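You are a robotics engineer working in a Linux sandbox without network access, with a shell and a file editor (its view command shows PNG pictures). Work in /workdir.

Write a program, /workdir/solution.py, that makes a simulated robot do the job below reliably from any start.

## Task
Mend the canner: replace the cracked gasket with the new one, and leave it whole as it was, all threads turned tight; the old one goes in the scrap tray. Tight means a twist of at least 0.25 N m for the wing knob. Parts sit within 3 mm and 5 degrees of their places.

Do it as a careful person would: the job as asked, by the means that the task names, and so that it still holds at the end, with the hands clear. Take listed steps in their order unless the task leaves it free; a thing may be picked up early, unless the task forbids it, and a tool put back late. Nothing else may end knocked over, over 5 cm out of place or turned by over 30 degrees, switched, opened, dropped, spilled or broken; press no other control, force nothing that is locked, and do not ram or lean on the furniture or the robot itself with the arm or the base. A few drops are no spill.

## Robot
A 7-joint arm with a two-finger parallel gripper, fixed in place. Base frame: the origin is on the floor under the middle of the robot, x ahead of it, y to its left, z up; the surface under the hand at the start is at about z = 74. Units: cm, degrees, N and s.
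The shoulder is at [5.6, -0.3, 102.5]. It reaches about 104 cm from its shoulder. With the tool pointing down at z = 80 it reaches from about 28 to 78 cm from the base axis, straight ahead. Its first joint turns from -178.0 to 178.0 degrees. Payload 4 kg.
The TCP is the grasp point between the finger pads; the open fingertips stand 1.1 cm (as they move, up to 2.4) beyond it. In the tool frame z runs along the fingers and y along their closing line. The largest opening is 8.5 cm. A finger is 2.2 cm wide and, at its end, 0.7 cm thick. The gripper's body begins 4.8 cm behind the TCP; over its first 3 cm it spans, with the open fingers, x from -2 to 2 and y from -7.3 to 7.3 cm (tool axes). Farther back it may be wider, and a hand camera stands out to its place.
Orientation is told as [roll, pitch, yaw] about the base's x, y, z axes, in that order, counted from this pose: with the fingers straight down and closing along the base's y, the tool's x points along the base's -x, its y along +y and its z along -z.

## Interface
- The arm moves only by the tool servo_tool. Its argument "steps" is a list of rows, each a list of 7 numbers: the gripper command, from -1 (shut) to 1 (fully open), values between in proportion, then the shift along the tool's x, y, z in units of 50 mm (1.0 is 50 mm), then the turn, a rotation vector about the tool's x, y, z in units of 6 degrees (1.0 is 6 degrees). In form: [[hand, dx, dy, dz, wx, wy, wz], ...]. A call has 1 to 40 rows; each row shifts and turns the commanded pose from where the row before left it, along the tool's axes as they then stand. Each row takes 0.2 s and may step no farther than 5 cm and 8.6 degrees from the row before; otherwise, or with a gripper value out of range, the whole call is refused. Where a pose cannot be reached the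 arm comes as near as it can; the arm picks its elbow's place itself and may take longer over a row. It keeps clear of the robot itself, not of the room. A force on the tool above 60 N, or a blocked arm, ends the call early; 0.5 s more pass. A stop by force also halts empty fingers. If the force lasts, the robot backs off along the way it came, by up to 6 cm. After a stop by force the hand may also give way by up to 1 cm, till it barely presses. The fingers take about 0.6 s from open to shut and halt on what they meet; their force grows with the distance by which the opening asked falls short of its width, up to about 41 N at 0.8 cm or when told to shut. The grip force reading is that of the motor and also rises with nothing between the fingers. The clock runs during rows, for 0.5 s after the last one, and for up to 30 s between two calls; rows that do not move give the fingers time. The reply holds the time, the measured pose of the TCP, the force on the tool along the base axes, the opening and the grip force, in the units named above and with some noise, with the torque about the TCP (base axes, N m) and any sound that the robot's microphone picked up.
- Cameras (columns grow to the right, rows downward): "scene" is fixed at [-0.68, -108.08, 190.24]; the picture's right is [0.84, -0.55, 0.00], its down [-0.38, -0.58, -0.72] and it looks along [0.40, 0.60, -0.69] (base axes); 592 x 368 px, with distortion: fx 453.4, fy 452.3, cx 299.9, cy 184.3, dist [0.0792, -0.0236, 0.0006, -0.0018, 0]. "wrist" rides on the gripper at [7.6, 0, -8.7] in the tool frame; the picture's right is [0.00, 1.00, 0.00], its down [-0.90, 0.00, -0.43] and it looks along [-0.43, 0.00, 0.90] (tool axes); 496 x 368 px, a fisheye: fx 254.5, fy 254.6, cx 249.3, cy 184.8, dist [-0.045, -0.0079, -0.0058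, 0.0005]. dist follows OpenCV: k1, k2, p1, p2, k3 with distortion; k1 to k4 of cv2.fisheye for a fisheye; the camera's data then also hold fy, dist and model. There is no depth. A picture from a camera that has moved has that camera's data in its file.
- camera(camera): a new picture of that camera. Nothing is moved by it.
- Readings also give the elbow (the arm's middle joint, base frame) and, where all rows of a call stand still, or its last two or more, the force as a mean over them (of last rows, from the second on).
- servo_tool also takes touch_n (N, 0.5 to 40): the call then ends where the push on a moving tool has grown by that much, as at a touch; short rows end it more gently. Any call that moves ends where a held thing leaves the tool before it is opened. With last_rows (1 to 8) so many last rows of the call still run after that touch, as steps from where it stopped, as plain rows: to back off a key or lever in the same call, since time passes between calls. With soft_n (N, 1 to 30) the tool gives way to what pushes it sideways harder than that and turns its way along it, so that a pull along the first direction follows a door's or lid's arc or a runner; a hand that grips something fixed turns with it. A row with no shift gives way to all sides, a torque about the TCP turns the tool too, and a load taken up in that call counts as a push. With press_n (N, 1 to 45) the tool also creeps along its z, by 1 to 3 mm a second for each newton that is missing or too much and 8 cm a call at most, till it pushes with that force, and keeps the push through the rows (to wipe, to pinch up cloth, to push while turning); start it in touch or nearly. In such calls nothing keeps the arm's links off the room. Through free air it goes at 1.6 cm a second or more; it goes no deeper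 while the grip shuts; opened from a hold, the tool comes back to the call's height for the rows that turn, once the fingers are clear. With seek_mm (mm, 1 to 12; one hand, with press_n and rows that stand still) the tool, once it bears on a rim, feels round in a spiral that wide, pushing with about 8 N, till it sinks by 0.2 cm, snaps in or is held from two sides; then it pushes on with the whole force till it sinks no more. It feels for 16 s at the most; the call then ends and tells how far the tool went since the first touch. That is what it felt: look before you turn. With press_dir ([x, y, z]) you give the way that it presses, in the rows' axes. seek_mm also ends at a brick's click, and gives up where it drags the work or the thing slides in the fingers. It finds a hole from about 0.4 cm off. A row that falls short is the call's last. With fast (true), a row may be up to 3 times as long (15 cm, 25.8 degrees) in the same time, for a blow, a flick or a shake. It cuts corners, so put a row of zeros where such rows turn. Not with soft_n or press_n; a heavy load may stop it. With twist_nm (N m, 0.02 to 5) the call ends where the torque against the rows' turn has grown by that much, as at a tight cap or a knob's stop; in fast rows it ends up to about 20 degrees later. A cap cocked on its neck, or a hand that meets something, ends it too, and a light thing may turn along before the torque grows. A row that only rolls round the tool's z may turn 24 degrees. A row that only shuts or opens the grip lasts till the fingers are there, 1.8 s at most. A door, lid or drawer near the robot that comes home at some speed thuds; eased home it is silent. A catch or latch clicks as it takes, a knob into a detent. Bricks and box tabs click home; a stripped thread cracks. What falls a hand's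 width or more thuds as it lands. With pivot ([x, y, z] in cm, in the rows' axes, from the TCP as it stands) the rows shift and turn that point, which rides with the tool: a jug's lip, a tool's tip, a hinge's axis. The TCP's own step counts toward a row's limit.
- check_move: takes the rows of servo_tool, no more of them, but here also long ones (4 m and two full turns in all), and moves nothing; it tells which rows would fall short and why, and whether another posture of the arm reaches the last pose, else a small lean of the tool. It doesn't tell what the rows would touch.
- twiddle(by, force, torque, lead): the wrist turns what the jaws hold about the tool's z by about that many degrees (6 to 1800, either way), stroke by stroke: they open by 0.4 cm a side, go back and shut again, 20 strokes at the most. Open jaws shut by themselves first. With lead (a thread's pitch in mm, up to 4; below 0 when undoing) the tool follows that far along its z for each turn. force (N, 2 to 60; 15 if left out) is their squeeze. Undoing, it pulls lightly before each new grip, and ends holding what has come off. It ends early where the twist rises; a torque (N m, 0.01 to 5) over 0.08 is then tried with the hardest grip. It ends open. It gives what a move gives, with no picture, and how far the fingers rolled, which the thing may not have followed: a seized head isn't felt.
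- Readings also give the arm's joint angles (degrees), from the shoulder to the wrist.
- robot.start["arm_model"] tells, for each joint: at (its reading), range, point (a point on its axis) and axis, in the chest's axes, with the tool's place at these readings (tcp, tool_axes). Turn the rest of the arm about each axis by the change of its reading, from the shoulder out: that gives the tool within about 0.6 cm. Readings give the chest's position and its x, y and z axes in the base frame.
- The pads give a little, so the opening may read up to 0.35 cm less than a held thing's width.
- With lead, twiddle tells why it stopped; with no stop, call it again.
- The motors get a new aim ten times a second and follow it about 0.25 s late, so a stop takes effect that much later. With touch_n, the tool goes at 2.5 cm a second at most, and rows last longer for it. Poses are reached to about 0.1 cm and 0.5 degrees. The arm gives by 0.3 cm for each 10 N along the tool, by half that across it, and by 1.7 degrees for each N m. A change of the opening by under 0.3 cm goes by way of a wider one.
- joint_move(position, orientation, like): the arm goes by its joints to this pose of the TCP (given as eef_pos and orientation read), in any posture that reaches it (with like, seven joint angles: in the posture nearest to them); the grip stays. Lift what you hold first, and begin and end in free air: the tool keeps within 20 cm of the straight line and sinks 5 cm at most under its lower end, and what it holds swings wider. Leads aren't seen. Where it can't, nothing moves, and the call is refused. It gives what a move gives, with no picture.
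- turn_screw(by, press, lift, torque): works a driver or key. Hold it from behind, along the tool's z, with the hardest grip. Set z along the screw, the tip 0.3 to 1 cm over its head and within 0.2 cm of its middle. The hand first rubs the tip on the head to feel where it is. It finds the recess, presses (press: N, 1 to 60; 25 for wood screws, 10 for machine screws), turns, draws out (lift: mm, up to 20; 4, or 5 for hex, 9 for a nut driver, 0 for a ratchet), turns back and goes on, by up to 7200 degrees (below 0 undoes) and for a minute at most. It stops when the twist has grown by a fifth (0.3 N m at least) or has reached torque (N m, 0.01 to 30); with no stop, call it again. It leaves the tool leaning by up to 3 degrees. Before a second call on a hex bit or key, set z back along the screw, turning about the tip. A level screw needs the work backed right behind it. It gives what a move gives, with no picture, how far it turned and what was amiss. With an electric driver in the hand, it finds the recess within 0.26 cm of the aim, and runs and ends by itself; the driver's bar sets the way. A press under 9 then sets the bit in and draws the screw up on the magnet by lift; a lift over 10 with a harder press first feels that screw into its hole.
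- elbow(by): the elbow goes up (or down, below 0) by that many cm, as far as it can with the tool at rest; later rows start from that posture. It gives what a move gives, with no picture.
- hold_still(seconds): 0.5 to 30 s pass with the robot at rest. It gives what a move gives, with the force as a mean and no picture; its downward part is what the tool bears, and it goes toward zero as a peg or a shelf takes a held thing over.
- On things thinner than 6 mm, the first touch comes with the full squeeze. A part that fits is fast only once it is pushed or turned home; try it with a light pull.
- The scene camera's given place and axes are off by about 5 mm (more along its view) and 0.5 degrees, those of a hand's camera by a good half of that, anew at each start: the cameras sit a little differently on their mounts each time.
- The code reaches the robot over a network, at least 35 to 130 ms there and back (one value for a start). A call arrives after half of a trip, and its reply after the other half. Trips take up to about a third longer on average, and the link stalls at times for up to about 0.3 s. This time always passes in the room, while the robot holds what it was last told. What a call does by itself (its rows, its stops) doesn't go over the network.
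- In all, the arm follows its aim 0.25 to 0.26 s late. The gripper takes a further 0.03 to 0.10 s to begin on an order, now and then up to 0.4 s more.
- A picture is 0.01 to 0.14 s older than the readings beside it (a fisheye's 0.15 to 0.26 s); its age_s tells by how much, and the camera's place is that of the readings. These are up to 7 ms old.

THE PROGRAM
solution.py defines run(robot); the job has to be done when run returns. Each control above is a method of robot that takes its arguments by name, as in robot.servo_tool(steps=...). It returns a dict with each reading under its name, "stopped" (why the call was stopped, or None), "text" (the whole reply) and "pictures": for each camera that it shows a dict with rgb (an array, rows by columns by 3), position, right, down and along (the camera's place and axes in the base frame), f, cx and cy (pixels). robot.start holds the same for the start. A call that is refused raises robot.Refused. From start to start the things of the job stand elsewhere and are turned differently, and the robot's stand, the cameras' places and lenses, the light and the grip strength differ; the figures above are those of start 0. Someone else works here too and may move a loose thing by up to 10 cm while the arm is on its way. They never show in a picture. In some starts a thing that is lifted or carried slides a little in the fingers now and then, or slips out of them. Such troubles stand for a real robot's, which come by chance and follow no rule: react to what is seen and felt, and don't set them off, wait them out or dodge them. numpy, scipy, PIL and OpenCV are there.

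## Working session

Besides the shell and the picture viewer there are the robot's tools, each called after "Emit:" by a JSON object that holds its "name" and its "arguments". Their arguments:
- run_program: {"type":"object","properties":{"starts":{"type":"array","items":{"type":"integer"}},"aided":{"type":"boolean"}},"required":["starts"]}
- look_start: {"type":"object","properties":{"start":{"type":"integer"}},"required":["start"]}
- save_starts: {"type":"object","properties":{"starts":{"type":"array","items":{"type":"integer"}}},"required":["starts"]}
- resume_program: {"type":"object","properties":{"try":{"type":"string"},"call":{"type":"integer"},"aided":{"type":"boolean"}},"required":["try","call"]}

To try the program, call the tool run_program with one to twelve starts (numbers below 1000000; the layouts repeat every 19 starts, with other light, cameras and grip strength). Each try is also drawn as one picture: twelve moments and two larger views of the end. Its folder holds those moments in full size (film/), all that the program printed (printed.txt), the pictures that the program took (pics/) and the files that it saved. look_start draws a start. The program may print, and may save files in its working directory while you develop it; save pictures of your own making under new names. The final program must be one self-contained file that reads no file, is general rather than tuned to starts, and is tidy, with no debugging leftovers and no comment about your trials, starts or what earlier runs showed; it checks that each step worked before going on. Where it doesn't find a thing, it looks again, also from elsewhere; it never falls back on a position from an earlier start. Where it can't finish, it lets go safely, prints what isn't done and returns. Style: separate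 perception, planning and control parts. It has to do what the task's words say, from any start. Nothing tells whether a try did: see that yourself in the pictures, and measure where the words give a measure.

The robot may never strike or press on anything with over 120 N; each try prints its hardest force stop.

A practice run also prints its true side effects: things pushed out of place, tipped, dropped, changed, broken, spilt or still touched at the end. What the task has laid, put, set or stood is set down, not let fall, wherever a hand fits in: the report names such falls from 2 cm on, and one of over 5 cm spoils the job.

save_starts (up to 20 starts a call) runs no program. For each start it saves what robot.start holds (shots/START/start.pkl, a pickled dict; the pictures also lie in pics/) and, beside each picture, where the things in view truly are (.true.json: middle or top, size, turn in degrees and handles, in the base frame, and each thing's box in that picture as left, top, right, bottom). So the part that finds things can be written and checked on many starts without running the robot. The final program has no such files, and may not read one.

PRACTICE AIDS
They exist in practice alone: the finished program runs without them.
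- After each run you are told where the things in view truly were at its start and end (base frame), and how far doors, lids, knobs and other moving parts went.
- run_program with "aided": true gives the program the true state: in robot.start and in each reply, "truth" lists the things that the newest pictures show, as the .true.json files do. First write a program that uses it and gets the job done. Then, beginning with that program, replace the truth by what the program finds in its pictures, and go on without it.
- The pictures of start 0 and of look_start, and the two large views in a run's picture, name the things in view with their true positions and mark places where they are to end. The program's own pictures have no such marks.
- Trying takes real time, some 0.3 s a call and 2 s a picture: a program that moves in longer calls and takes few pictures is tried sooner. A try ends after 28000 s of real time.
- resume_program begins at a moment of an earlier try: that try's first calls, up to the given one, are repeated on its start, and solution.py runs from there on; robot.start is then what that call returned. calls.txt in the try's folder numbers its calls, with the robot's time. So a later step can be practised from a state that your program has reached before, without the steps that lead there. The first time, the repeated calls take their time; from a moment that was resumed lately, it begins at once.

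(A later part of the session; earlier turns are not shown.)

```bash
cd /workdir && cat src/i_job.py; cat tmp/trace.py
```

```text
# =============================================================================
# The job
# =============================================================================

KNOBS = ("first knob", "second knob", "third knob")


class Job:
    def __init__(self, robot):
        self.bench = Bench(robot)
        self.arm, self.things = self.bench.arm, self.bench.things
        self.home = self.home_views = None
        self.steps = [("draw the canner within reach", self.draw_canner_near),
                      ("take the knobs off", self.take_knobs_off),
                      ("set the lid aside", self.set_lid_aside),
                      ("put the old gasket in the scrap tray", self.scrap_old_gasket),
                      ("lay the new gasket on the pot", self.fit_new_gasket),
                      ("put the lid back on", self.fit_lid),
                      ("screw the knobs back on", self.fit_knobs),
                      ("tighten the knobs", self.tighten_knobs),
                      ("slide the canner back to its place", self.return_canner)]

    @property
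    def scene(self):
        return self.bench.scene

    @contextmanager
    def minding_slips(self):
        """A slip ends the try at hand; the next one starts by looking for the thing."""
        try:
            yield
        except Dropped:
            self.bench.lose_load()

    # --- the canner ---

    def slide_canner(self, goal, tolerance):
        """Slides the closed canner by its handle. Tells whether it stands within tolerance of the goal."""
        for attempt in range(4):
            pot = self.things["pot"]
            goal = unwound(goal, pot[3])
            if gap(pot, goal) < tolerance and abs(pot[3] - goal[3]) < 6 * tolerance:
                return True
            way = plan_slide(self.scene, goal)
            if way is None:
                return False
            hands = plan_handle_grip([raised(pose, RING_HEIGHT) for pose in [pot] + way])
            with self.minding_slips():
                if self.bench.take("lid", hands[0]):
                    self.bench.load = None
                    self.drag(hands)
            self.things["lid"] = pose_at(self.arm.pose, LID_SEAT, pot[3] + self.arm.pose[3] - hands[0, 3])
            self.things["pot"] = raised(self.things["lid"], -RING_HEIGHT)
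            self.bench.locate_canner()
        return False

    def drag(self, hands):
        motion = self.arm.motion().up(0.4).wait()
        self.arm.run(motion)
        motion = self.arm.motion()
        for hand in hands[1:]:
            motion.to(raised(hand, 0.4), stride=1.0, turn=2.0)
        if not self.arm.run(motion, touch_n=25):
            self.arm.settle(pose_at(hands[-1], self.arm.pose[2], hands[-1, 3]), tolerance=0.1, tries=2)
        self.arm.run(self.arm.motion().up(-0.4))
        self.bench.let_go(HANDLING["lid"].release)

    def draw_canner_near(self):
        self.bench.survey()
        self.home, self.home_views = self.bench.locate_canner(calibrate=True), self.bench.views
        self.bench.map_table()
        for _ in attempts(3, "the canner can't be brought within reach"):
            work = plan_work_place(self.scene)
            if work is None:
                self.clear_gasket_away()
            elif self.slide_canner(work, tolerance=0.9):
                break
            self.bench.survey()
        self.bench.locate_canner(calibrate=True)

    def return_canner(self):
        seen = find_lid(self.home_views, raised(self.home, RING_HEIGHT), 2, (LID_SEAT,))
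        home = self.home if seen is None else raised(seen, -RING_HEIGHT)
        self.bench.survey()
        self.bench.locate_canner()
        if not self.slide_canner(home, tolerance=0.25) and gap(self.things["pot"], home) > 2:
            raise Trouble("the canner can't be slid back")

    # --- the knobs ---

    def stud(self, index):
        return Stud(self.bench, studs_of(self.bench.locate_canner())[index])

    def take_knobs_off(self):
        self.bench.survey()
        for index, name in enumerate(KNOBS):
            stud = self.stud(index)
            reserved = {"resting lid": plan_lid_rest(self.scene)[0]}
            self.bench.hold(name, stud.unscrew())
            with self.minding_slips():
                self.bench.lift(2.0)
                self.bench.put_away(lambda scene: plan_knob_rest(scene.imagining(reserved), name, stud.place))
            self.bench.locate(name)

    def fetch_knob(self, name):
        """Tells whether the knob is in the fingers, lifted."""
        hand = plan_knob_grip(self.scene, name, self.bench.locate(name))
        self.bench.go(raised(hand, 4.5), HANDLING["knob"].opening)
        knob = self.bench.finder(name)([self.arm.look()], self.things[name], 1.5)
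        if knob is None:
            return False
        self.things[name] = knob
        if not self.bench.take(name, plan_knob_grip(self.scene, name, knob)):
            return False
        self.bench.lift(3.5)
        return True

    def fit_knobs(self):
        for index, name in enumerate(KNOBS):
            stud, misses = self.stud(index), 0
            for _ in attempts(7, f"the {name} won't go on its stud"):
                with self.minding_slips():
                    if self.bench.load or self.fetch_knob(name):
                        if stud.start_thread(feel=misses > 0):
                            break
                        misses += 1
            del self.things[name]
            stud.run_down()

    def tighten_knobs(self):
        for place in studs_of(self.bench.locate_canner()):
            Stud(self.bench, place).tighten()

    # --- the lid ---

    def set_lid_aside(self):
        self.bench.survey()
        self.bench.locate_canner()
        for _ in attempts(4, "the lid can't be set aside"):
            lid = self.things["lid"]
            if lid[2] < RIM:
                break
            rest = plan_lid_rest(self.scene)[0]
            if rest is None:
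                raise Trouble("there is no room for the lid")
            with self.minding_slips():
                if self.bench.take("lid", plan_handle_grip([lid, rest])[0]):
                    self.bench.lift(3.0)
                    self.bench.put_away(lambda scene: plan_lid_rest(scene)[0])
            self.bench.locate("lid")
        self.things["old gasket"] = self.bench.locate("pot", (-90, 90))

    def fit_lid(self):
        for attempt in attempts(5, "the lid won't go over the studs"):
            pot = self.bench.locate("pot", (-90, 90))
            lid = self.bench.locate("lid")
            seat = pose_at(pot, LID_SEAT, lid[3] + wrap(pot[3] - lid[3]))
            with self.minding_slips():
                if self.bench.take("lid", plan_handle_grip([lid, seat])[0]):
                    self.bench.lift(2.0)
                    if self.lower_lid(seat):
                        self.bench.let_go(HANDLING["lid"].release)
                        self.things["lid"] = seat
                        return
                    self.bench.put_away(lambda scene: plan_rest(scene, "lid", (lid[3],), lid)[0])

    def lower_lid(self, seat):
        """Tells whether the lid has gone over the studs and down on the gasket."""
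        for feel in (False, True, True):
            self.bench.bring(raised(seat, STUD_TOP + 0.5 - LID_SEAT))
            height = self.bench.set_down(LID_SEAT)
            if height > 0.5 and feel:
                self.arm.run(self.arm.motion().wait().wait(), press_n=8, seek_mm=4)
                height = self.bench.load_pose[2] - LID_SEAT
            if height < 0.5:
                return True
            self.bench.lift(STUD_TOP + 1.5 - self.bench.load_pose[2] + 0.6)
        return False

    # --- the gaskets ---

    def move_gasket(self, name, goal):
        hand, laid = plan_gasket_move(self.scene, name, goal)
        on_table = self.things[name][2] < RIM - 5
        with self.minding_slips():
            if self.bench.take(name, hand):
                self.bench.lift(3.6 if on_table else 1.5)
                if on_table:
                    self.arm.run(self.arm.motion().by(plan_escape(self.scene, name, self.bench.load_pose), stride=1.5))
                if not self.bench.put(laid):
                    held = self.bench.load_pose
                    self.bench.put_away(lambda scene: plan_rest(scene, name, (held[3],), held)[0])

    def clear_gasket_away(self):
        self.bench.locate("new gasket")
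        rest = plan_gasket_rest(self.scene)
        if rest is None:
            raise Trouble("there is no room to work on the canner")
        self.move_gasket("new gasket", rest)

    def scrap_old_gasket(self):
        for _ in attempts(5, "the old gasket can't be laid in the tray"):
            tray = self.bench.locate("tray")
            gasket = self.bench.locate("old gasket")
            if gasket[2] < RIM - 5 and gap(gasket, tray) < TRAY_HALF - RING_OUTER:
                break
            self.move_gasket("old gasket", raised(tray, TRAY_FLOOR))
        del self.things["old gasket"]

    def fit_new_gasket(self):
        name = "new gasket"
        for attempt in attempts(6, "the new gasket won't lie true on the pot"):
            pot = self.bench.locate("pot", (-90, 90))
            gasket = find_gasket(COLOURS[name], self.bench.views, pot, 5, (RIM,))
            if gasket is not None and gap(gasket, pot) < 0.14 + 0.025 * attempt:
                break
            self.things[name] = self.bench.locate(name) if gasket is None else gasket
            self.move_gasket(name, pot)
        del self.things[name]

    # --- the whole ---

    def perform(self):
        while self.steps:
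            self.steps[0][1]()
            self.steps.pop(0)

    def withdraw(self):
        """Sets down what is held and takes the hand clear."""
        if self.bench.load is not None:
            self.arm.lower(TABLE + 2.5, touch=4, stride=0.5)
        if self.arm.asked_opening == SHUT:
            self.bench.let_go(min(self.arm.opening + 2.5, FULL_OPENING))
        self.bench.rise()


def run(robot):
    job = Job(robot)
    try:
        job.perform()
        print("The gasket is replaced, the knobs are tight and the canner is back in its place.")
    except (Trouble, Dropped, robot.Refused) as trouble:
        print(f"Stopped: {trouble}. Not done: {'; '.join(name for name, _ in job.steps)}.")
    try:
        job.withdraw()
    except (Trouble, Dropped, robot.Refused) as trouble:
        print(f"The hand couldn't withdraw: {trouble}.")


# ---------------- development tracing (not part of the final program) ----------------
import builtins, faulthandler, os, pickle, time, traceback
np.set_printoptions(precision=2, suppress=True, linewidth=250)
_log = open('log.txt', 'w', buffering=1)
_S = dict(n=0, truth=[], last=None, depth=0, pics=0, job=None)
def log(*a): builtins.print(*a, file=_log)
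def _fmt(x):
    if isinstance(x, np.ndarray): return np.array2string(x, separator=',').replace(' ', '').replace('\n', '') if x.size <= 18 else f'array{x.shape}'
    if isinstance(x, (float, np.floating)): return f'{x:.2f}'
    if isinstance(x, View): return f'v{x.number}'
    if isinstance(x, Fit): return f'Fit({_fmt(x.pose)} sup={x.support:.2f})'
    if isinstance(x, (Outline, Patch)): return type(x).__name__
    if isinstance(x, (list, tuple)): return '[' + ' '.join(_fmt(y) for y in x[:6]) + ']'
    if isinstance(x, (str, int, bool, np.bool_, type(None))): return str(x)
    return '.'
def _brief(r):
    ab = {'clock': 't', 'eef_pos': 'p', 'orientation': 'o', 'wrist_force': 'F', 'mean force': 'mF', 'ft_torque': 'T', 'opening': 'w', 'finger_force': 'g'}
    s = ' '.join(f'{ab[k]}={str(r[k]).replace(" ", "")}' for k in ab if r.get(k) is not None)
    for k in r:
        if 'sound' in k or 'heard' in k or 'since' in k: s += f' {k}={r[k]}'
        if k.startswith('out of reach'): s += f' SHORT<{r[k]}>'
    s += ' j=' + str([round(a) for a in r['joint angles']]).replace(' ', '')
    return s + (f' STOP<{r["stopped"][:75]}>' if r.get('stopped') else '')
def _truth(r):
    out = []
    for t in r.get('truth') or []:
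        if 'centre' in t:
            c = np.array(t['centre'], float)
            if t['name'] in ('canner lid', 'canner pot'): c = c - 1.5 * heading(t['yaw'] + 90.0)
            out.append(f"{t['name'].split()[-1][:4] if t['name'] != 'cracked gasket' else 'old'}({c[0]:.1f},{c[1]:.1f},{t['foot_top_z'][0]},{t['yaw']:.0f}{',T' + str(t['tilt']) if t.get('tilt') else ''})")
    return ' '.join(out)
class _Robot:
    def __init__(s, robot):
        s._r, s.Refused = robot, robot.Refused
        s.start = robot.start if 'eef_pos' in robot.start else robot.hold_still(seconds=0.5)
        _S['last'] = s.start; _S['keys'] = set(s.start); _S['tr'] = ''
    def __getattr__(s, name):
        def call(**kw):
            faulthandler.dump_traceback_later(400, exit=True, file=_log)
            r = getattr(s._r, name)(**kw)
            _S['n'] += 1
            if name == 'camera':
                _S['pics'] += 1
                pic = dict(r['pictures'][kw['camera']]); pic.pop('rgb')
                _S['pic'] = dict(r, state={k: v for k, v in _S['last'].items() if k != 'truth'})
            else: _S['last'] = r
            new = set(r) - _S['keys']; _S['keys'] |= new
            log(f"{'  ' * _S['depth']}#{_S['n']}", f"v{_S['pics']}" if name == 'camera' else f"{name[:2]}{len(kw.get('steps', []))}",
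                *[f'{k}={v}' for k, v in kw.items() if k not in ('steps', 'camera', 'position', 'orientation', 'like')], _brief(r) if name != 'camera' else '', ('NEW ' + str(new)) if new else '')
            t = _truth(r)
            if t and (name == 'camera' or r.get('stopped')): log(f"{'  ' * _S['depth']}   TRUE", t)
            return r
        return call
def _traced(f, label, quiet=False):
    def g(*a, **k):
        if not quiet: log(f"{'  ' * _S['depth']}> {label}", *[_fmt(x) for x in a if _fmt(x) != '.'], *[f'{n}={_fmt(x)}' for n, x in k.items()])
        _S['depth'] += not quiet; t0 = time.process_time()
        try: r = f(*a, **k)
        except BaseException as e:
            _S['depth'] -= not quiet; log(f"{'  ' * _S['depth']}! {label}: {type(e).__name__} {e}"); raise
        _S['depth'] -= not quiet
        if quiet: log(f"{'  ' * _S['depth']}= {label}", *[_fmt(x) for x in a if _fmt(x) != '.' and 'Patch' not in _fmt(x)][:(1 if label == 'fit_knob' else 4)], '->', _fmt(r), f'({time.process_time() - t0:.1f}s)' if time.process_time() - t0 > 0.5 else '')
        elif r is not None: log(f"{'  ' * _S['depth']}< {label}", _fmt(r))
        return r
    return g
for _n in ('search', 'fit_outline', 'fit_knob', 'plan_work_place', 'plan_knob_rest', 'plan_gasket_move', 'plan_gasket_rest', 'plan_escape', 'plan_knob_grip'):
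    globals()[_n] = _traced(globals()[_n], _n, True)
for _c, _skip in ((Job, ('perform', 'minding_slips')), (Stud, ('_regrip',)), (Bench, ('go', 'finder', 'hand_for', 'hold', 'check_grip', 'views_over', 'sweep', 'rise', 'map_table'))):
    for _n, _f in list(vars(_c).items()):
        if callable(_f) and _n not in _skip and _n != '__init__': setattr(_c, _n, _traced(_f, _n))
_look = Arm.look
def _look_saving(self):
    v = _look(self); v.number = _S['pics']
    pickle.dump(dict(_S['pic'], mount=self.optics.mount, gains=self.optics.gains), open(f"v{v.number}.pkl", 'wb'))
    return v
Arm.look = _look_saving
_calibrate = calibrate_camera
def calibrate_camera(views, lid):
    r = _calibrate(views, lid); log('MOUNT', views[0].optics.mount, 'gains', views[0].optics.gains); return r
def _perform(self):
    _S['job'] = self
    while self.steps:
        log(f"STEP {self.steps[0][0]} at call {_S['n']} t={_S['last']['clock']}")
        if self.scene is not None:
            for v in self.home_views + self.bench.views: v._maps = {}
            pickle.dump(dict(left=len(self.steps), things=self.things, maps=(self.scene.bare, self.scene.grid, self.scene._footing, self.scene._strangers), optics=vars(self.arm.optics), aim=self.arm.aim,
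                             home=self.home, home_views=[v.number for v in self.home_views]), open(f"state{_S['n']}.pkl", 'wb'))
        self.steps[0][1]()
        self.steps.pop(0)
Job.perform = _perform
_run = run
def run(robot):
    faulthandler.dump_traceback_later(400, exit=True, file=_log)
    try: _run(_Robot(robot))
    except BaseException:
        log(traceback.format_exc()); raise
    finally: faulthandler.cancel_dump_traceback_later()
    log('END', 'left', [n for n, _ in _S['job'].steps], 't', _S['last']['clock'], 'calls', _S['n'], 'pics', _S['pics'])
```

```bash
cd /workdir && cat tmp/t31.py; cat tmp/lg.sh; ls runs/020* | head -30; python3 tmp/ev.py 020 | head -80
```

```text
import sys; sys.path.insert(0,'tmp')
from dev import *
def load(run,n):
    r=pickle.load(open(f'/workdir/runs/{run}/v{n}.pkl','rb')); o=Optics(); o.mount=r['mount']; o.gains=r['gains']
    return V(f'{run}/v{n}',o)
if __name__=='__main__':
    vs=[load(sys.argv[1],n) for n in sys.argv[2:]]
    save([v.map('rgb') for v in vs],3)
#!/bin/bash
# lg.sh run from to : compact log between two patterns
sed -n "/$2/,/$3/p" /workdir/runs/$1/log.txt | grep -v "= search" | sed -e 's/ F=\[[^]]*\]\( mF\)/\1/; s/^ *//; s/ j=\[[^]]*\]//; s/STOP<stopped in row \([0-9]*\): \(.\{0,32\}\)[^>]*>/STOP<\1 \2>/; s/ NEW {.*//' | cut -c1-${W:-210}
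runs/020_start38:
calls.txt
film
film.png
log.txt
pics
printed.txt
solution.py
state239.pkl
state275.pkl
state300.pkl
state338.pkl
state358.pkl
state43.pkl
state505.pkl
state537.pkl
v1.pkl
v10.pkl
v11.pkl
v12.pkl
v13.pkl
v14.pkl
v15.pkl
v16.pkl
v17.pkl
v18.pkl
v19.pkl
v2.pkl
v20.pkl
v21.pkl
== 020_start38
    take the knobs 169 < look_at_load 0.41
    lay the new ga 310 < close_in False
    lay the new ga 310 < take False
    slide the cann 569 END left [] t 1498.0 calls 569 pics 90
== 020_start41
    take the knobs 226 ! lift: Dropped
    take the knobs 229 TILT knob(62.3,-12.2,88.8,36,T90)
    take the knobs 290 ! locate: Trouble the third knob can't be found
    take the knobs 290 ! take_knobs_off: Trouble the third knob can't be found
    take the knobs 291 END left ['take the knobs off', 'set the lid aside', 'put the old gasket in the scrap tray', 'lay the new gasket on the pot', 'put the lid back on', 'screw the knobs back on', 'tighten the knobs', 'slide the canner back to its place'] t 714.7 calls 291 pics 56
== 020_start43
    put the lid ba 333 < take False
    slide the cann 569 END left [] t 1437.7 calls 569 pics 90
== 020_start44
    set the lid as 278 < look_at_load 0.48
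    lay the new ga 325 < look_at_load 0.40
    slide the cann 582 END left [] t 1475.9 calls 582 pics 97
== 020_start45
    screw the knob 380 < fetch_knob False
    slide the cann 534 END left [] t 1382.0 calls 534 pics 89
== 020_start46
    screw the knob 456 < take False
    screw the knob 456 < fetch_knob False
    slide the cann 570 END left [] t 1453.5 calls 570 pics 89
== 020_start47
    set the lid as 252 < look_at_load 0.55
    lay the new ga 301 < look_at_load 0.38
    slide the cann 540 END left [] t 1414.2 calls 540 pics 86
== 020_start48
    lay the new ga 300 < look_at_load 0.40
    put the lid ba 320 ! lift: Dropped
    slide the cann 552 END left [] t 1384.4 calls 552 pics 89
== 020_start49
    screw the knob 391 < fetch_knob False
    slide the cann 548 END left [] t 1432.8 calls 548 pics 89
== 020_start50
    set the lid as 266 ! lift: Dropped
    set the lid as 272 < close_in False
    set the lid as 272 < take False
    set the lid as 277 < close_in False
    set the lid as 277 < take False
    set the lid as 282 < close_in False
    set the lid as 282 < take False
    set the lid as 284 ! set_lid_aside: Trouble the lid can't be set aside
    set the lid as 285 END left ['set the lid aside', 'put the old gasket in the scrap tray', 'lay the new gasket on the pot', 'put the lid back on', 'screw the knobs back on', 'tighten the knobs', 'slide the canner back to its place'] t 721.2 calls 285 pics 51
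== 020_start51
    slide the cann 565 END left [] t 1475.3 calls 565 pics 87
== 020_start52
    set the lid as 261 ! lift: Dropped
    set the lid as 267 < close_in False
    set the lid as 267 < take False
    put the lid ba 349 < look_at_load 0.55
    slide the cann 561 END left [] t 1445.8 calls 561 pics 92
```

```bash
cd /workdir && cat tmp/dev.py; W=230 tmp/lg.sh 020_start50 'STEP set the lid' 'END' | head -90
```

```text
import sys, glob, pickle, json, os, time
import numpy as np
np.set_printoptions(precision=2, suppress=True, linewidth=200)
G = {}
for f in sorted(glob.glob('/workdir/src/[a-e]_*.py')): exec(compile(open(f).read(), f, 'exec'), G)
globals().update({k: v for k, v in G.items() if not k.startswith('__')})
def hand_of(s):
    R = Rotation.from_euler('xyz', s['orientation'], degrees=True).as_matrix()
    return pose_of(s['eef_pos'], R, 180)
def V(path, optics):
    r = pickle.load(open(f'/workdir/runs/{path}.pkl', 'rb'))
    pic = r['pictures']['wrist']
    if 'state' in r: h, w = hand_of(r['state']), r['state']['opening']
    else: h, w = hand_from_pic(pic), 8.5
    v = View(pic, optics, h, w); v.truth = r.get('truth', []); return v
def hand_from_pic(pic):
    A = np.array([pic['right'], pic['down'], pic['along']]); T = np.array([[0, 1, 0], [-0.9032, 0, -0.4293], [-0.4293, 0, 0.9032]])
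    R = Rotation.from_matrix(A.T @ T).as_matrix()
    return pose_of(np.array(pic['position']) - R @ [7.6, 0, -8.7], R @ TOOL_DOWN, 180)
def tr(v, name):
    return [np.array([*t['centre'], t['yaw']]) for t in v.truth if t['name'] == name]
def save(ims, cols, path='/workdir/tmp/a.png', sc=1):
    ims = [np.clip(i if i.ndim == 3 else np.dstack([i * 255] * 3), 0, 255).astype(np.uint8) for i in ims]
    h = max(i.shape[0] for i in ims); w = max(i.shape[1] for i in ims)
    ims = [cv2.copyMakeBorder(i, 0, h - i.shape[0], 0, w - i.shape[1], 0) for i in ims]
    while len(ims) % cols: ims.append(ims[0] * 0)
    im = np.vstack([np.hstack(ims[i:i + cols]) for i in range(0, len(ims), cols)])
    if sc != 1: im = cv2.resize(im, None, fx=sc, fy=sc, interpolation=cv2.INTER_AREA if sc < 1 else cv2.INTER_CUBIC)
    cv2.imwrite(path, im[:, :, ::-1])
def classes(v):
    im = np.dstack([v.map('red') * 255 + v.map('yellow') * 230 + v.map('metal') * 170, v.map('yellow') * 230 + v.map('metal') * 170 + v.map('dark') * 60, v.map('blue') * 220 + v.map('metal') * 170])
    return im * (0.4 + 0.6 * v.clear[..., None])
def outlined(v):
    im = v.map('rgb').copy(); e = cv2.morphologyEx(v.clear, cv2.MORPH_GRADIENT, np.ones((2, 2))) > 0; im[e] = (0, 255, 0); return im
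STEP set the lid aside at call 229 t=586.7
> set_lid_aside
> survey
#230 se7 t=589.5 p=[44.07,27.03,111.92] o=[-0.2,0.1,-144.6] mF=[-0.24,-0.21,0.32] T=[0.01,0.0,-0.02] w=8.51 g=0.1 
#231 jo0 t=593.0 p=[45.96,31.04,120.02] o=[0.3,24.9,-179.8] F=[0.5,0.6,0.1] T=[0.01,0.01,-0.03] w=8.51 g=0.1 
#232 v34  
TRUE pot(54.2,-12.9,74.0,-86) gask(38.3,7.3,74.0,-72) lid(54.2,-13.0,88.7,-86) knob(69.9,1.0,74.0,23) knob(31.9,-20.9,74.0,-68) knob(44.1,27.0,74.0,23) old(54.2,-13.0,87.5,-86)
#233 jo0 t=596.4 p=[46.01,9.98,120.04] o=[0.0,25.0,-179.8] F=[0.2,-0.1,0.3] T=[-0.02,-0.03,-0.02] w=8.51 g=0.0 
#234 v35  
TRUE pot(54.2,-12.9,74.0,-86) gask(38.3,7.3,74.0,-72) lid(54.2,-13.0,88.7,-86) knob(69.9,1.0,74.0,23) knob(31.9,-20.9,74.0,-68) knob(44.1,27.0,74.0,23)
#235 jo0 t=599.5 p=[46.0,-11.03,120.05] o=[-0.3,24.9,-179.9] F=[0.5,-1.2,0.0] T=[0.01,0.0,0.0] w=8.51 g=0.1 
#236 v36  
TRUE pot(54.2,-12.9,74.0,-86) gask(38.3,7.3,74.0,-72) lid(54.2,-13.0,88.7,-86) knob(69.9,1.0,74.0,23) knob(31.9,-20.9,74.0,-68) knob(44.1,27.0,74.0,23)
#237 jo0 t=601.6 p=[46.05,-32.03,120.0] o=[0.0,24.9,179.9] F=[0.8,-0.1,-1.0] T=[-0.02,0.0,0.03] w=8.51 g=0.1 
#238 v37  
TRUE pot(54.2,-12.9,74.0,-86) gask(38.3,7.3,74.0,-72) lid(54.2,-13.0,88.7,-86) knob(69.9,1.0,74.0,23) knob(31.9,-20.9,74.0,-68) knob(44.1,27.0,74.0,23)
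= fit_outline [v34 v35 v36 v37] Outline [38.66,7.56,74.,0.,0.,0.] [1 1 0 0 0 0] -> Fit([38.27,7.5,74.,0.,0.,0.] sup=0.84) 
= fit_outline [v34 v35 v36 v37] Outline [41.09,-46.55,74.,72.,0.,0.] [1 1 0 4 0 0] -> Fit([41.07,-46.25,74.,71.3,0.,0.] sup=0.76) 
= fit_knob v35 -> [[69.96,0.99,74.,23.75,0.,0.] 0.54] (0.7s)
= fit_knob v36 -> [[31.9,-20.67,74.,112.5,0.,0.] 0.41] (0.7s)
= fit_knob v36 -> [[31.9,-20.67,74.,112.5,0.,0.] 0.41] (0.7s)
= fit_knob v36 -> [[31.9,-20.7,74.,111.25,0.,0.] 0.40] (0.6s)
= fit_knob v37 -> [[97.6,-34.7,74.,143.75,0.,0.] 0.19] (0.7s)
= fit_knob v37 -> [[96.,-26.35,74.,90.6,0.,0.] 0.14] (0.7s)
= fit_knob v37 -> [[95.87,-23.65,74.,91.25,0.,0.] 0.14] (0.7s)
= fit_knob v36 -> [[95.8,-18.25,74.,90.,0.,0.] 0.12] (0.6s)
= fit_knob v36 -> [[95.85,-11.95,74.,90.6,0.,0.] 0.13] (0.6s)
= fit_knob v34 -> [[44.22,27.14,74.,22.5,0.,0.] 0.42] (0.7s)
= fit_knob v34 -> [[44.22,27.14,74.,22.5,0.,0.] 0.42] (0.6s)
= fit_knob v34 -> [[44.1,27.1,74.,22.5,0.,0.] 0.43] (0.6s)
= fit_knob v37 -> [[97.6,-34.7,74.,143.75,0.,0.] 0.19] (0.7s)
= fit_knob v37 -> [[96.,-26.35,74.,90.6,0.,0.] 0.14] (0.6s)
= fit_knob v37 -> [[95.87,-23.65,74.,91.25,0.,0.] 0.14] (0.6s)
= fit_knob v36 -> [[95.8,-18.25,74.,90.,0.,0.] 0.12] (0.6s)
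= fit_knob v36 -> [[95.85,-11.95,74.,90.6,0.,0.] 0.13] (0.6s)
#239 se1 t=621.7 p=[46.03,-32.02,120.02] o=[0.1,24.9,180.0] mF=[0.11,-0.16,0.01] T=[0.03,0.02,-0.01] w=8.51 g=0.0 
#240 jo0 t=623.1 p=[42.02,-23.96,120.02] o=[0.2,25.0,180.0] F=[0.1,0.0,0.3] T=[0.02,0.03,-0.03] w=8.51 g=0.2 
#241 v38  
TRUE pot(54.2,-12.9,74.0,-86) gask(38.3,7.3,74.0,-72) lid(54.2,-13.0,88.7,-86) knob(69.9,1.0,74.0,23) knob(31.9,-20.9,74.0,-68) knob(44.1,27.0,74.0,23)
#242 jo0 t=625.9 p=[41.97,-2.99,120.02] o=[0.2,25.1,179.8] F=[-0.3,-0.1,-0.7] T=[0.0,0.03,0.02] w=8.51 g=0.0 
#243 v39  
TRUE pot(54.2,-12.9,74.0,-86) gask(38.3,7.3,74.0,-72) lid(54.2,-13.0,88.7,-86) knob(69.9,1.0,74.0,23) knob(31.9,-20.9,74.0,-68) knob(44.1,27.0,74.0,23)
#244 jo0 t=629.2 p=[41.97,18.01,120.0] o=[0.2,24.7,-179.9] F=[0.1,-0.6,0.3] T=[0.04,0.0,0.02] w=8.51 g=0.1 
#245 v40  
TRUE pot(54.2,-12.9,74.0,-86) gask(38.3,7.3,74.0,-72) lid(54.2,-13.0,88.7,-86) knob(69.9,1.0,74.0,23) knob(31.9,-20.9,74.0,-68) knob(44.1,27.0,74.0,23)
#246 jo0 t=632.2 p=[42.02,39.05,120.05] o=[0.0,24.9,-180.0] F=[0.5,0.0,0.8] T=[0.02,0.04,0.01] w=8.51 g=0.1 
#247 v41  
TRUE pot(54.2,-12.9,74.0,-86) gask(38.3,7.3,74.0,-72) lid(54.2,-13.0,88.7,-86) knob(69.9,1.0,74.0,23) knob(31.9,-20.9,74.0,-68) knob(44.1,27.0,74.0,23) old(54.2,-13.0,87.5,-86)
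= fit_knob v38 -> [[31.99,-20.59,74.,113.75,0.,0.] 0.36] (0.7s)
= fit_knob v38 -> [[31.99,-20.59,74.,113.75,0.,0.] 0.36] (0.7s)
= fit_knob v38 -> [[31.98,-20.58,74.,113.1,0.,0.] 0.36] (0.7s)
= fit_knob v38 -> [[96.62,-37.45,74.,128.1,0.,0.] 0.29] (0.6s)
= fit_knob v39 -> [[97.2,-6.9,74.,32.5,0.,0.] 0.14] (0.6s)
= fit_knob v38 -> [[95.5,-27.1,74.,91.25,0.,0.] 0.12] (0.7s)
= fit_knob v40 -> [[97.3,28.3,74.,150.,0.,0.] 0.11] (0.6s)
= fit_knob v39 -> [[97.62,13.95,74.,150.,0.,0.] 0.22] (0.6s)
= fit_knob v40 -> [[44.17,27.14,74.,25.,0.,0.] 0.47] (0.7s)
#248 se1 t=643.0 p=[41.99,39.02,120.03] o=[0.0,24.9,-180.0] mF=[-0.09,0.27,-0.03] T=[-0.01,0.01,0.0] w=8.51 g=0.1 
#249 jo0 t=644.8 p=[49.99,23.95,119.95] o=[-0.1,24.8,-180.0] F=[1.2,0.4,-0.4] T=[0.0,0.02,0.04] w=8.51 g=0.0 
#250 v42  
TRUE pot(54.2,-12.9,74.0,-86) gask(38.3,7.3,74.0,-72) lid(54.2,-13.0,88.7,-86) knob(69.9,1.0,74.0,23) knob(31.9,-20.9,74.0,-68) knob(44.1,27.0,74.0,23) old(54.2,-13.0,87.5,-86)
#251 jo0 t=648.1 p=[50.01,2.93,120.03] o=[0.2,24.9,179.9] F=[-0.2,0.5,-0.4] T=[-0.02,-0.02,-0.01] w=8.51 g=0.1 
#252 v43  
TRUE pot(54.2,-12.9,74.0,-86) gask(38.3,7.3,74.0,-72) lid(54.2,-13.0,88.7,-86) knob(69.9,1.0,74.0,23) knob(31.9,-20.9,74.0,-68) knob(44.1,27.0,74.0,23)
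#253 jo0 t=650.9 p=[50.0,-18.03,120.05] o=[0.0,25.0,179.9] F=[1.0,-0.1,0.1] T=[0.01,0.01,0.01] w=8.51 g=0.1 
#254 v44  
TRUE pot(54.2,-12.9,74.0,-86) gask(38.3,7.3,74.0,-72) lid(54.2,-13.0,88.7,-86) knob(69.9,1.0,74.0,23) knob(31.9,-20.9,74.0,-68) knob(44.1,27.0,74.0,23)
#255 jo0 t=653.1 p=[50.01,-39.05,120.05] o=[-0.2,25.0,179.9] F=[-0.4,-0.2,0.3] T=[0.05,-0.03,-0.01] w=8.51 g=0.1 
#256 v45  
TRUE pot(54.2,-12.9,74.0,-86) gask(38.3,7.3,74.0,-72) lid(54.2,-13.0,88.7,-86) knob(69.9,1.0,74.0,23) knob(31.9,-20.9,74.0,-68) knob(44.1,27.0,74.0,23)
= fit_knob v44 -> [[32.,-20.57,74.,113.75,0.,0.] 0.33] (0.7s)
= fit_knob v44 -> [[32.,-20.57,74.,113.75,0.,0.] 0.33] (0.7s)
= fit_knob v44 -> [[32.,-20.58,74.,113.75,0.,0.] 0.33] (0.7s)
= fit_knob v42 -> [[95.95,26.58,74.,89.4,0.,0.] 0.15] (0.6s)
= fit_knob v43 -> [[20.65,-2.5,74.,65.,0.,0.] 0.40] (0.7s)
= fit_knob v42 -> [[95.85,17.8,74.,90.,0.,0.] 0.14] (0.6s)
= fit_knob v42 -> [[96.,29.75,74.,88.75,0.,0.] 0.15] (0.7s)
= fit_knob v43 -> [[95.9,10.18,74.,88.75,0.,0.] 0.16] (0.7s)
> locate_canner
> locate lid [-90 90]
#257 se1 t=663.0 p=[50.02,-39.02,120.04] o=[-0.1,24.9,179.9] mF=[-0.39,0.0,-0.27] T=[0.02,-0.03,0.04] w=8.51 g=0.0 
#258 jo0 t=665.9 p=[54.3,-13.0,111.97] o=[0.1,0.0,-105.1] F=[-0.2,0.3,-0.8] T=[0.02,0.01,0.0] w=8.51 g=0.1 
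#259 se6 t=667.8 p=[54.27,-13.01,104.04] o=[0.1,0.1,-105.1] mF=[0.03,-0.21,-0.42] T=[0.02,-0.01,-0.01] w=8.51 g=0.0 
#260 v46  
TRUE pot(54.2,-12.9,74.0,-86) gask(38.3,7.3,74.0,-72) lid(54.2,-13.0,88.7,-86) knob(69.9,1.0,74.0,23) knob(31.9,-20.9,74.0,-68) knob(44.1,27.0,74.0,23)
#261 se12 t=671.7 p=[54.2,-12.96,103.94] o=[-0.1,0.1,74.8] mF=[-0.05,0.3,-0.17] T=[0.0,0.01,-0.04] w=8.51 g=0.1 
#262 v47  
TRUE pot(54.2,-12.9,74.0,-86) gask(38.3,7.3,74.0,-72) lid(54.2,-13.0,88.7,-86) knob(69.9,1.0,74.0,23) knob(31.9,-20.9,74.0,-68) knob(44.1,27.0,74.0,23)
= fit_outline [v46 v47] Outline [54.27,-12.99,88.7,-86.27,0.,0.] [1 1 0 4 0 0] -> Fit([54.26,-12.99,88.7,-86.2,0.,0.] sup=0.88) 
< locate [54.26,-12.99,88.7,-86.2,0.,0.]
```

```bash
cd /workdir && W=230 tmp/lg.sh 020_start50 '#262 v47' 'END' | head -40; python3 tmp/t31.py 020_start50 46 47 48 49 36 35
```

```text
#262 v47  
TRUE pot(54.2,-12.9,74.0,-86) gask(38.3,7.3,74.0,-72) lid(54.2,-13.0,88.7,-86) knob(69.9,1.0,74.0,23) knob(31.9,-20.9,74.0,-68) knob(44.1,27.0,74.0,23)
= fit_outline [v46 v47] Outline [54.27,-12.99,88.7,-86.27,0.,0.] [1 1 0 4 0 0] -> Fit([54.26,-12.99,88.7,-86.2,0.,0.] sup=0.88) 
< locate [54.26,-12.99,88.7,-86.2,0.,0.]
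< locate_canner [54.26,-12.99,87.5,-86.2,0.,0.]
> take lid [54.26,-12.99,95.75,93.8,0.,0.]
> close_in [54.26,-12.99,95.75,93.8,0.,0.] 5.00
#263 se11 t=675.4 p=[54.21,-12.99,100.25] o=[0.0,0.0,94.0] mF=[0.03,0.05,-0.2] T=[0.0,-0.01,0.0] w=5.05 g=0.2 
#264 se9 touch_n=6 t=677.9 p=[54.28,-12.95,95.78] o=[0.1,0.0,94.0] F=[-0.6,-0.2,-0.8] T=[0.01,-0.05,-0.02] w=5.05 g=0.0 
< close_in True
#265 se1 t=679.4 p=[54.16,-12.97,95.79] o=[0.1,0.0,93.9] mF=[-1.49,0.11,0.42] T=[-0.04,-0.15,0.07] w=2.21 g=25.4 
< take True
> lift 3.00
#266 se6 t=681.2 p=[54.25,-12.95,98.84] o=[0.0,0.1,94.0] F=[0.0,0.0,0.3] T=[-0.01,0.04,-0.01] w=0.0 g=20.9 
! lift: Dropped 
> lose_load
> let_go 4.50
#267 se7 t=683.6 p=[54.3,-12.97,103.27] o=[0.0,0.1,93.9] F=[-1.1,0.2,0.4] T=[-0.02,-0.01,-0.01] w=4.48 g=0.1 
> locate lid
#268 se24 t=689.0 p=[54.35,-13.05,101.07] o=[0.2,0.0,165.1] mF=[0.12,-0.36,-0.21] T=[0.01,-0.02,0.01] w=8.48 g=0.2 
#269 v48  
TRUE pot(54.2,-12.9,74.0,-86) gask(38.3,7.3,74.0,-72) lid(54.3,-12.9,88.7,-86) knob(69.9,1.0,74.0,23) knob(31.9,-20.9,74.0,-68) knob(44.1,27.0,74.0,23) tray(41.0,-46.2,74.0,-108)
= fit_outline [v48] Outline [53.96,-12.58,88.7,33.9,0.,0.] [1 1 0 4 0 0] -> Fit([54.35,-12.87,88.7,33.88,0.,0.] sup=0.95) 
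< locate [54.35,-12.87,88.7,33.88,0.,0.]
> take lid [54.35,-12.87,95.75,213.88,0.,0.]
> close_in [54.35,-12.87,95.75,213.88,0.,0.] 5.00
#270 se18 t=694.0 p=[54.3,-12.9,100.13] o=[0.0,-0.1,-146.1] mF=[-0.25,-0.02,-0.2] T=[0.0,0.0,-0.02] w=4.94 g=0.0 
#271 se9 touch_n=6 t=696.2 p=[54.34,-12.87,97.78] o=[0.0,-0.2,-146.1] F=[-0.6,-0.3,0.8] T=[0.05,0.0,0.02] w=4.94 g=0.3 STOP<7 the force on the tool changed by> 
TRUE pot(54.2,-12.9,74.0,-86) gask(38.3,7.3,74.0,-72) lid(54.3,-12.9,88.7,-86) knob(69.9,1.0,74.0,23) knob(31.9,-20.9,74.0,-68) knob(44.1,27.0,74.0,23) tray(41.0,-46.2,74.0,-108)
#272 se5 t=697.8 p=[54.34,-12.88,100.4] o=[0.0,-0.1,-146.1] mF=[-0.15,-0.19,0.09] T=[0.0,-0.03,0.02] w=4.94 g=0.1 
< close_in False
< take False
> locate lid
#273 se9 t=700.4 p=[54.3,-12.86,104.12] o=[-0.3,0.3,165.1] mF=[0.04,0.07,-0.21] T=[0.01,-0.03,0.03] w=8.51 g=0.0 
#274 v49  
TRUE pot(54.2,-12.9,74.0,-86) gask(38.3,7.3,74.0,-72) lid(54.3,-12.9,88.7,-86) knob(69.9,1.0,74.0,23) knob(31.9,-20.9,74.0,-68) knob(44.1,27.0,74.0,23)
= fit_outline [v49] Outline [53.95,-12.87,88.7,153.88,0.,0.] [1 1 0 4 0 0] -> Fit([54.38,-12.86,88.7,153.86,0.,0.] sup=0.94) 
< locate [54.38,-12.86,88.7,153.86,0.,0.]
> take lid [54.38,-12.86,95.75,153.86,0.,0.]
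> close_in [54.38,-12.86,95.75,153.86,0.,0.] 5.00
```

View /workdir/tmp/a.png

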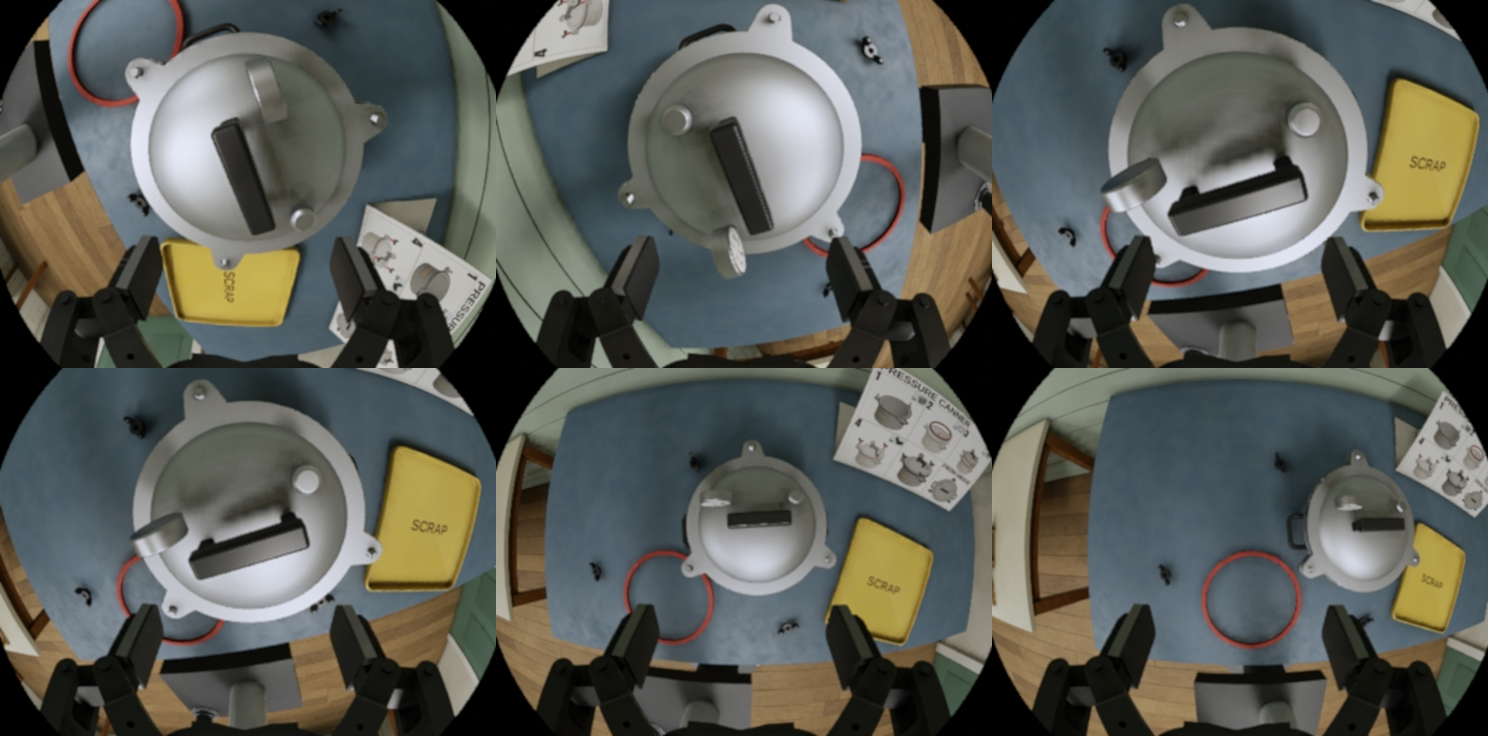

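```bash
cd /workdir && W=200 tmp/lg.sh 020_start41 '#218 ' '#245 ' | grep -v fit_knob | head -70; python3 tmp/t31.py 020_start41 32 33 38 43 48 53
```

```text
#218 se10 t=542.9 p=[65.0,-13.22,93.42] o=[-0.2,0.0,77.0] F=[0.9,0.3,-0.6] T=[-0.02,-0.03,0.02] w=6.37 g=0.2 
#219 se9 t=546.4 p=[64.99,-13.54,93.46] o=[0.2,0.0,-102.7] F=[-1.1,-2.1,0.4] T=[-0.06,0.04,0.0] w=2.25 g=34.4 
> _is_on_thread
#220 se3 t=547.5 p=[64.97,-13.53,93.49] o=[0.3,0.0,-102.7] mF=[-0.88,-2.98,0.05] T=[-0.1,-0.01,0.01] w=2.25 g=34.8 
#221 se3 t=548.7 p=[64.99,-13.54,93.61] o=[0.2,0.1,-102.7] mF=[-1.88,-2.41,-0.02] T=[-0.04,0.05,-0.02] w=2.25 g=34.9 
#222 se3 t=549.8 p=[65.0,-13.31,93.7] o=[0.1,0.2,-102.9] mF=[0.12,0.31,-0.5] T=[0.0,-0.01,0.05] w=2.25 g=34.5 
#223 se3 t=551.0 p=[64.99,-13.32,93.89] o=[0.1,0.2,-102.9] mF=[0.16,0.35,-0.37] T=[0.0,0.0,0.02] w=2.25 g=34.3 
#224 se3 t=552.1 p=[64.98,-13.32,94.12] o=[0.1,0.2,-102.9] mF=[0.15,0.14,-0.46] T=[0.03,0.0,-0.01] w=2.25 g=34.6 
#225 se3 t=553.3 p=[64.98,-13.32,94.21] o=[0.1,0.2,-102.9] mF=[-0.05,-0.19,-0.34] T=[0.02,0.0,0.03] w=2.25 g=35.1 
< _is_on_thread False
< unscrew [64.98,-13.32,91.46,257.1,0.17,-0.14]
> lift 2.00
#226 se5 t=554.9 p=[64.96,-13.21,96.2] o=[0.1,0.2,-102.9] F=[0.4,-0.3,0.2] T=[0.0,-0.05,-0.02] w=0.0 g=22.7 
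! lift: Dropped 
> lose_load
> let_go 4.50
#227 se7 t=557.2 p=[64.95,-13.23,100.57] o=[0.1,0.2,-102.9] F=[0.2,0.0,-0.4] T=[0.0,0.03,0.02] w=4.57 g=0.0 
> locate third knob
#228 se28 t=564.0 p=[64.9,-13.26,101.04] o=[-0.2,0.0,167.3] mF=[-0.12,0.17,0.12] T=[-0.02,-0.03,0.01] w=8.5 g=0.1 
#229 v32  
TRUE pot(59.9,-1.0,74.0,-38) gask(38.9,17.0,74.0,-97) lid(59.8,-1.0,88.7,-38) knob(64.0,21.1,74.0,67) knob(54.1,29.1,74.0,-22) knob(62.3,-12.2,88.8,36,T90) old(59.9,-1.0,87.5,-38)
#230 se7 t=568.1 p=[64.82,-13.31,112.16] o=[-0.2,0.8,167.4] mF=[-0.17,-0.17,0.44] T=[0.01,0.01,0.05] w=8.5 g=0.1 
#231 jo0 t=571.7 p=[45.95,-31.99,119.98] o=[0.1,25.1,-180.0] F=[0.2,-0.1,0.1] T=[0.01,-0.02,0.01] w=8.5 g=0.0 
#232 v33  
TRUE pot(59.9,-1.0,74.0,-38) gask(38.9,17.0,74.0,-97) lid(59.8,-1.0,88.7,-38) knob(64.0,21.1,74.0,67) knob(54.1,29.1,74.0,-22) knob(62.3,-12.2,88.8,36,T90) old(59.9,-1.0,87.5,-38)
#233 jo0 t=573.7 p=[45.99,-10.96,120.0] o=[0.2,25.2,179.9] F=[0.4,0.5,0.8] T=[0.02,0.02,-0.03] w=8.5 g=0.2 
#234 v34  
TRUE pot(59.9,-1.0,74.0,-38) gask(38.9,17.0,74.0,-97) lid(59.8,-1.0,88.7,-38) knob(64.0,21.1,74.0,67) knob(54.1,29.1,74.0,-22) knob(62.3,-12.2,88.8,36,T90) old(59.9,-1.0,87.5,-38)
#235 jo0 t=576.8 p=[46.02,10.03,120.01] o=[0.1,25.0,179.8] F=[0.2,0.3,0.9] T=[-0.01,0.01,-0.05] w=8.5 g=0.1 
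#236 v35  
TRUE pot(59.9,-1.0,74.0,-38) gask(38.9,17.0,74.0,-97) lid(59.8,-1.0,88.7,-38) knob(64.0,21.1,74.0,67) knob(54.1,29.1,74.0,-22) knob(62.3,-12.2,88.8,36,T90) old(59.9,-1.0,87.5,-38)
#237 jo0 t=580.4 p=[46.01,30.99,120.01] o=[-0.2,25.0,179.9] F=[-0.7,-1.2,0.1] T=[0.0,0.02,0.01] w=8.5 g=0.1 
#238 v36  
TRUE pot(59.9,-1.0,74.0,-38) gask(38.9,17.0,74.0,-97) lid(59.8,-1.0,88.7,-38) knob(64.0,21.1,74.0,67) knob(54.1,29.1,74.0,-22) knob(62.3,-12.2,88.8,36,T90) old(59.9,-1.0,87.5,-38)
#239 se1 t=589.4 p=[45.99,30.98,120.03] o=[-0.2,25.0,179.9] mF=[0.25,0.03,0.02] T=[-0.01,0.0,0.03] w=8.5 g=0.0 
#240 jo0 t=593.9 p=[64.95,-13.18,111.98] o=[0.3,1.0,-167.5] F=[-0.7,0.2,0.3] T=[-0.02,0.0,-0.03] w=8.5 g=0.0 
#241 se7 t=595.9 p=[64.72,-13.31,100.89] o=[0.2,-0.1,-167.6] mF=[0.02,-0.04,-0.26] T=[-0.05,0.02,-0.01] w=8.5 g=0.1 
#242 v37  
TRUE pot(59.9,-1.0,74.0,-38) gask(38.9,17.0,74.0,-97) lid(59.8,-1.0,88.7,-38) knob(64.0,21.1,74.0,67) knob(54.1,29.1,74.0,-22) knob(62.3,-12.2,88.8,36,T90) old(59.9,-1.0,87.5,-38)
#243 se7 t=601.3 p=[65.01,-13.16,111.98] o=[0.3,1.0,-167.6] mF=[-0.02,0.34,0.46] T=[-0.02,0.02,-0.04] w=8.5 g=0.0 
#244 jo0 t=604.7 p=[42.02,-24.05,120.07] o=[-0.1,25.2,179.8] F=[0.2,-0.4,0.7] T=[0.02,0.01,0.01] w=8.5 g=0.0 
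#245 v38  
```

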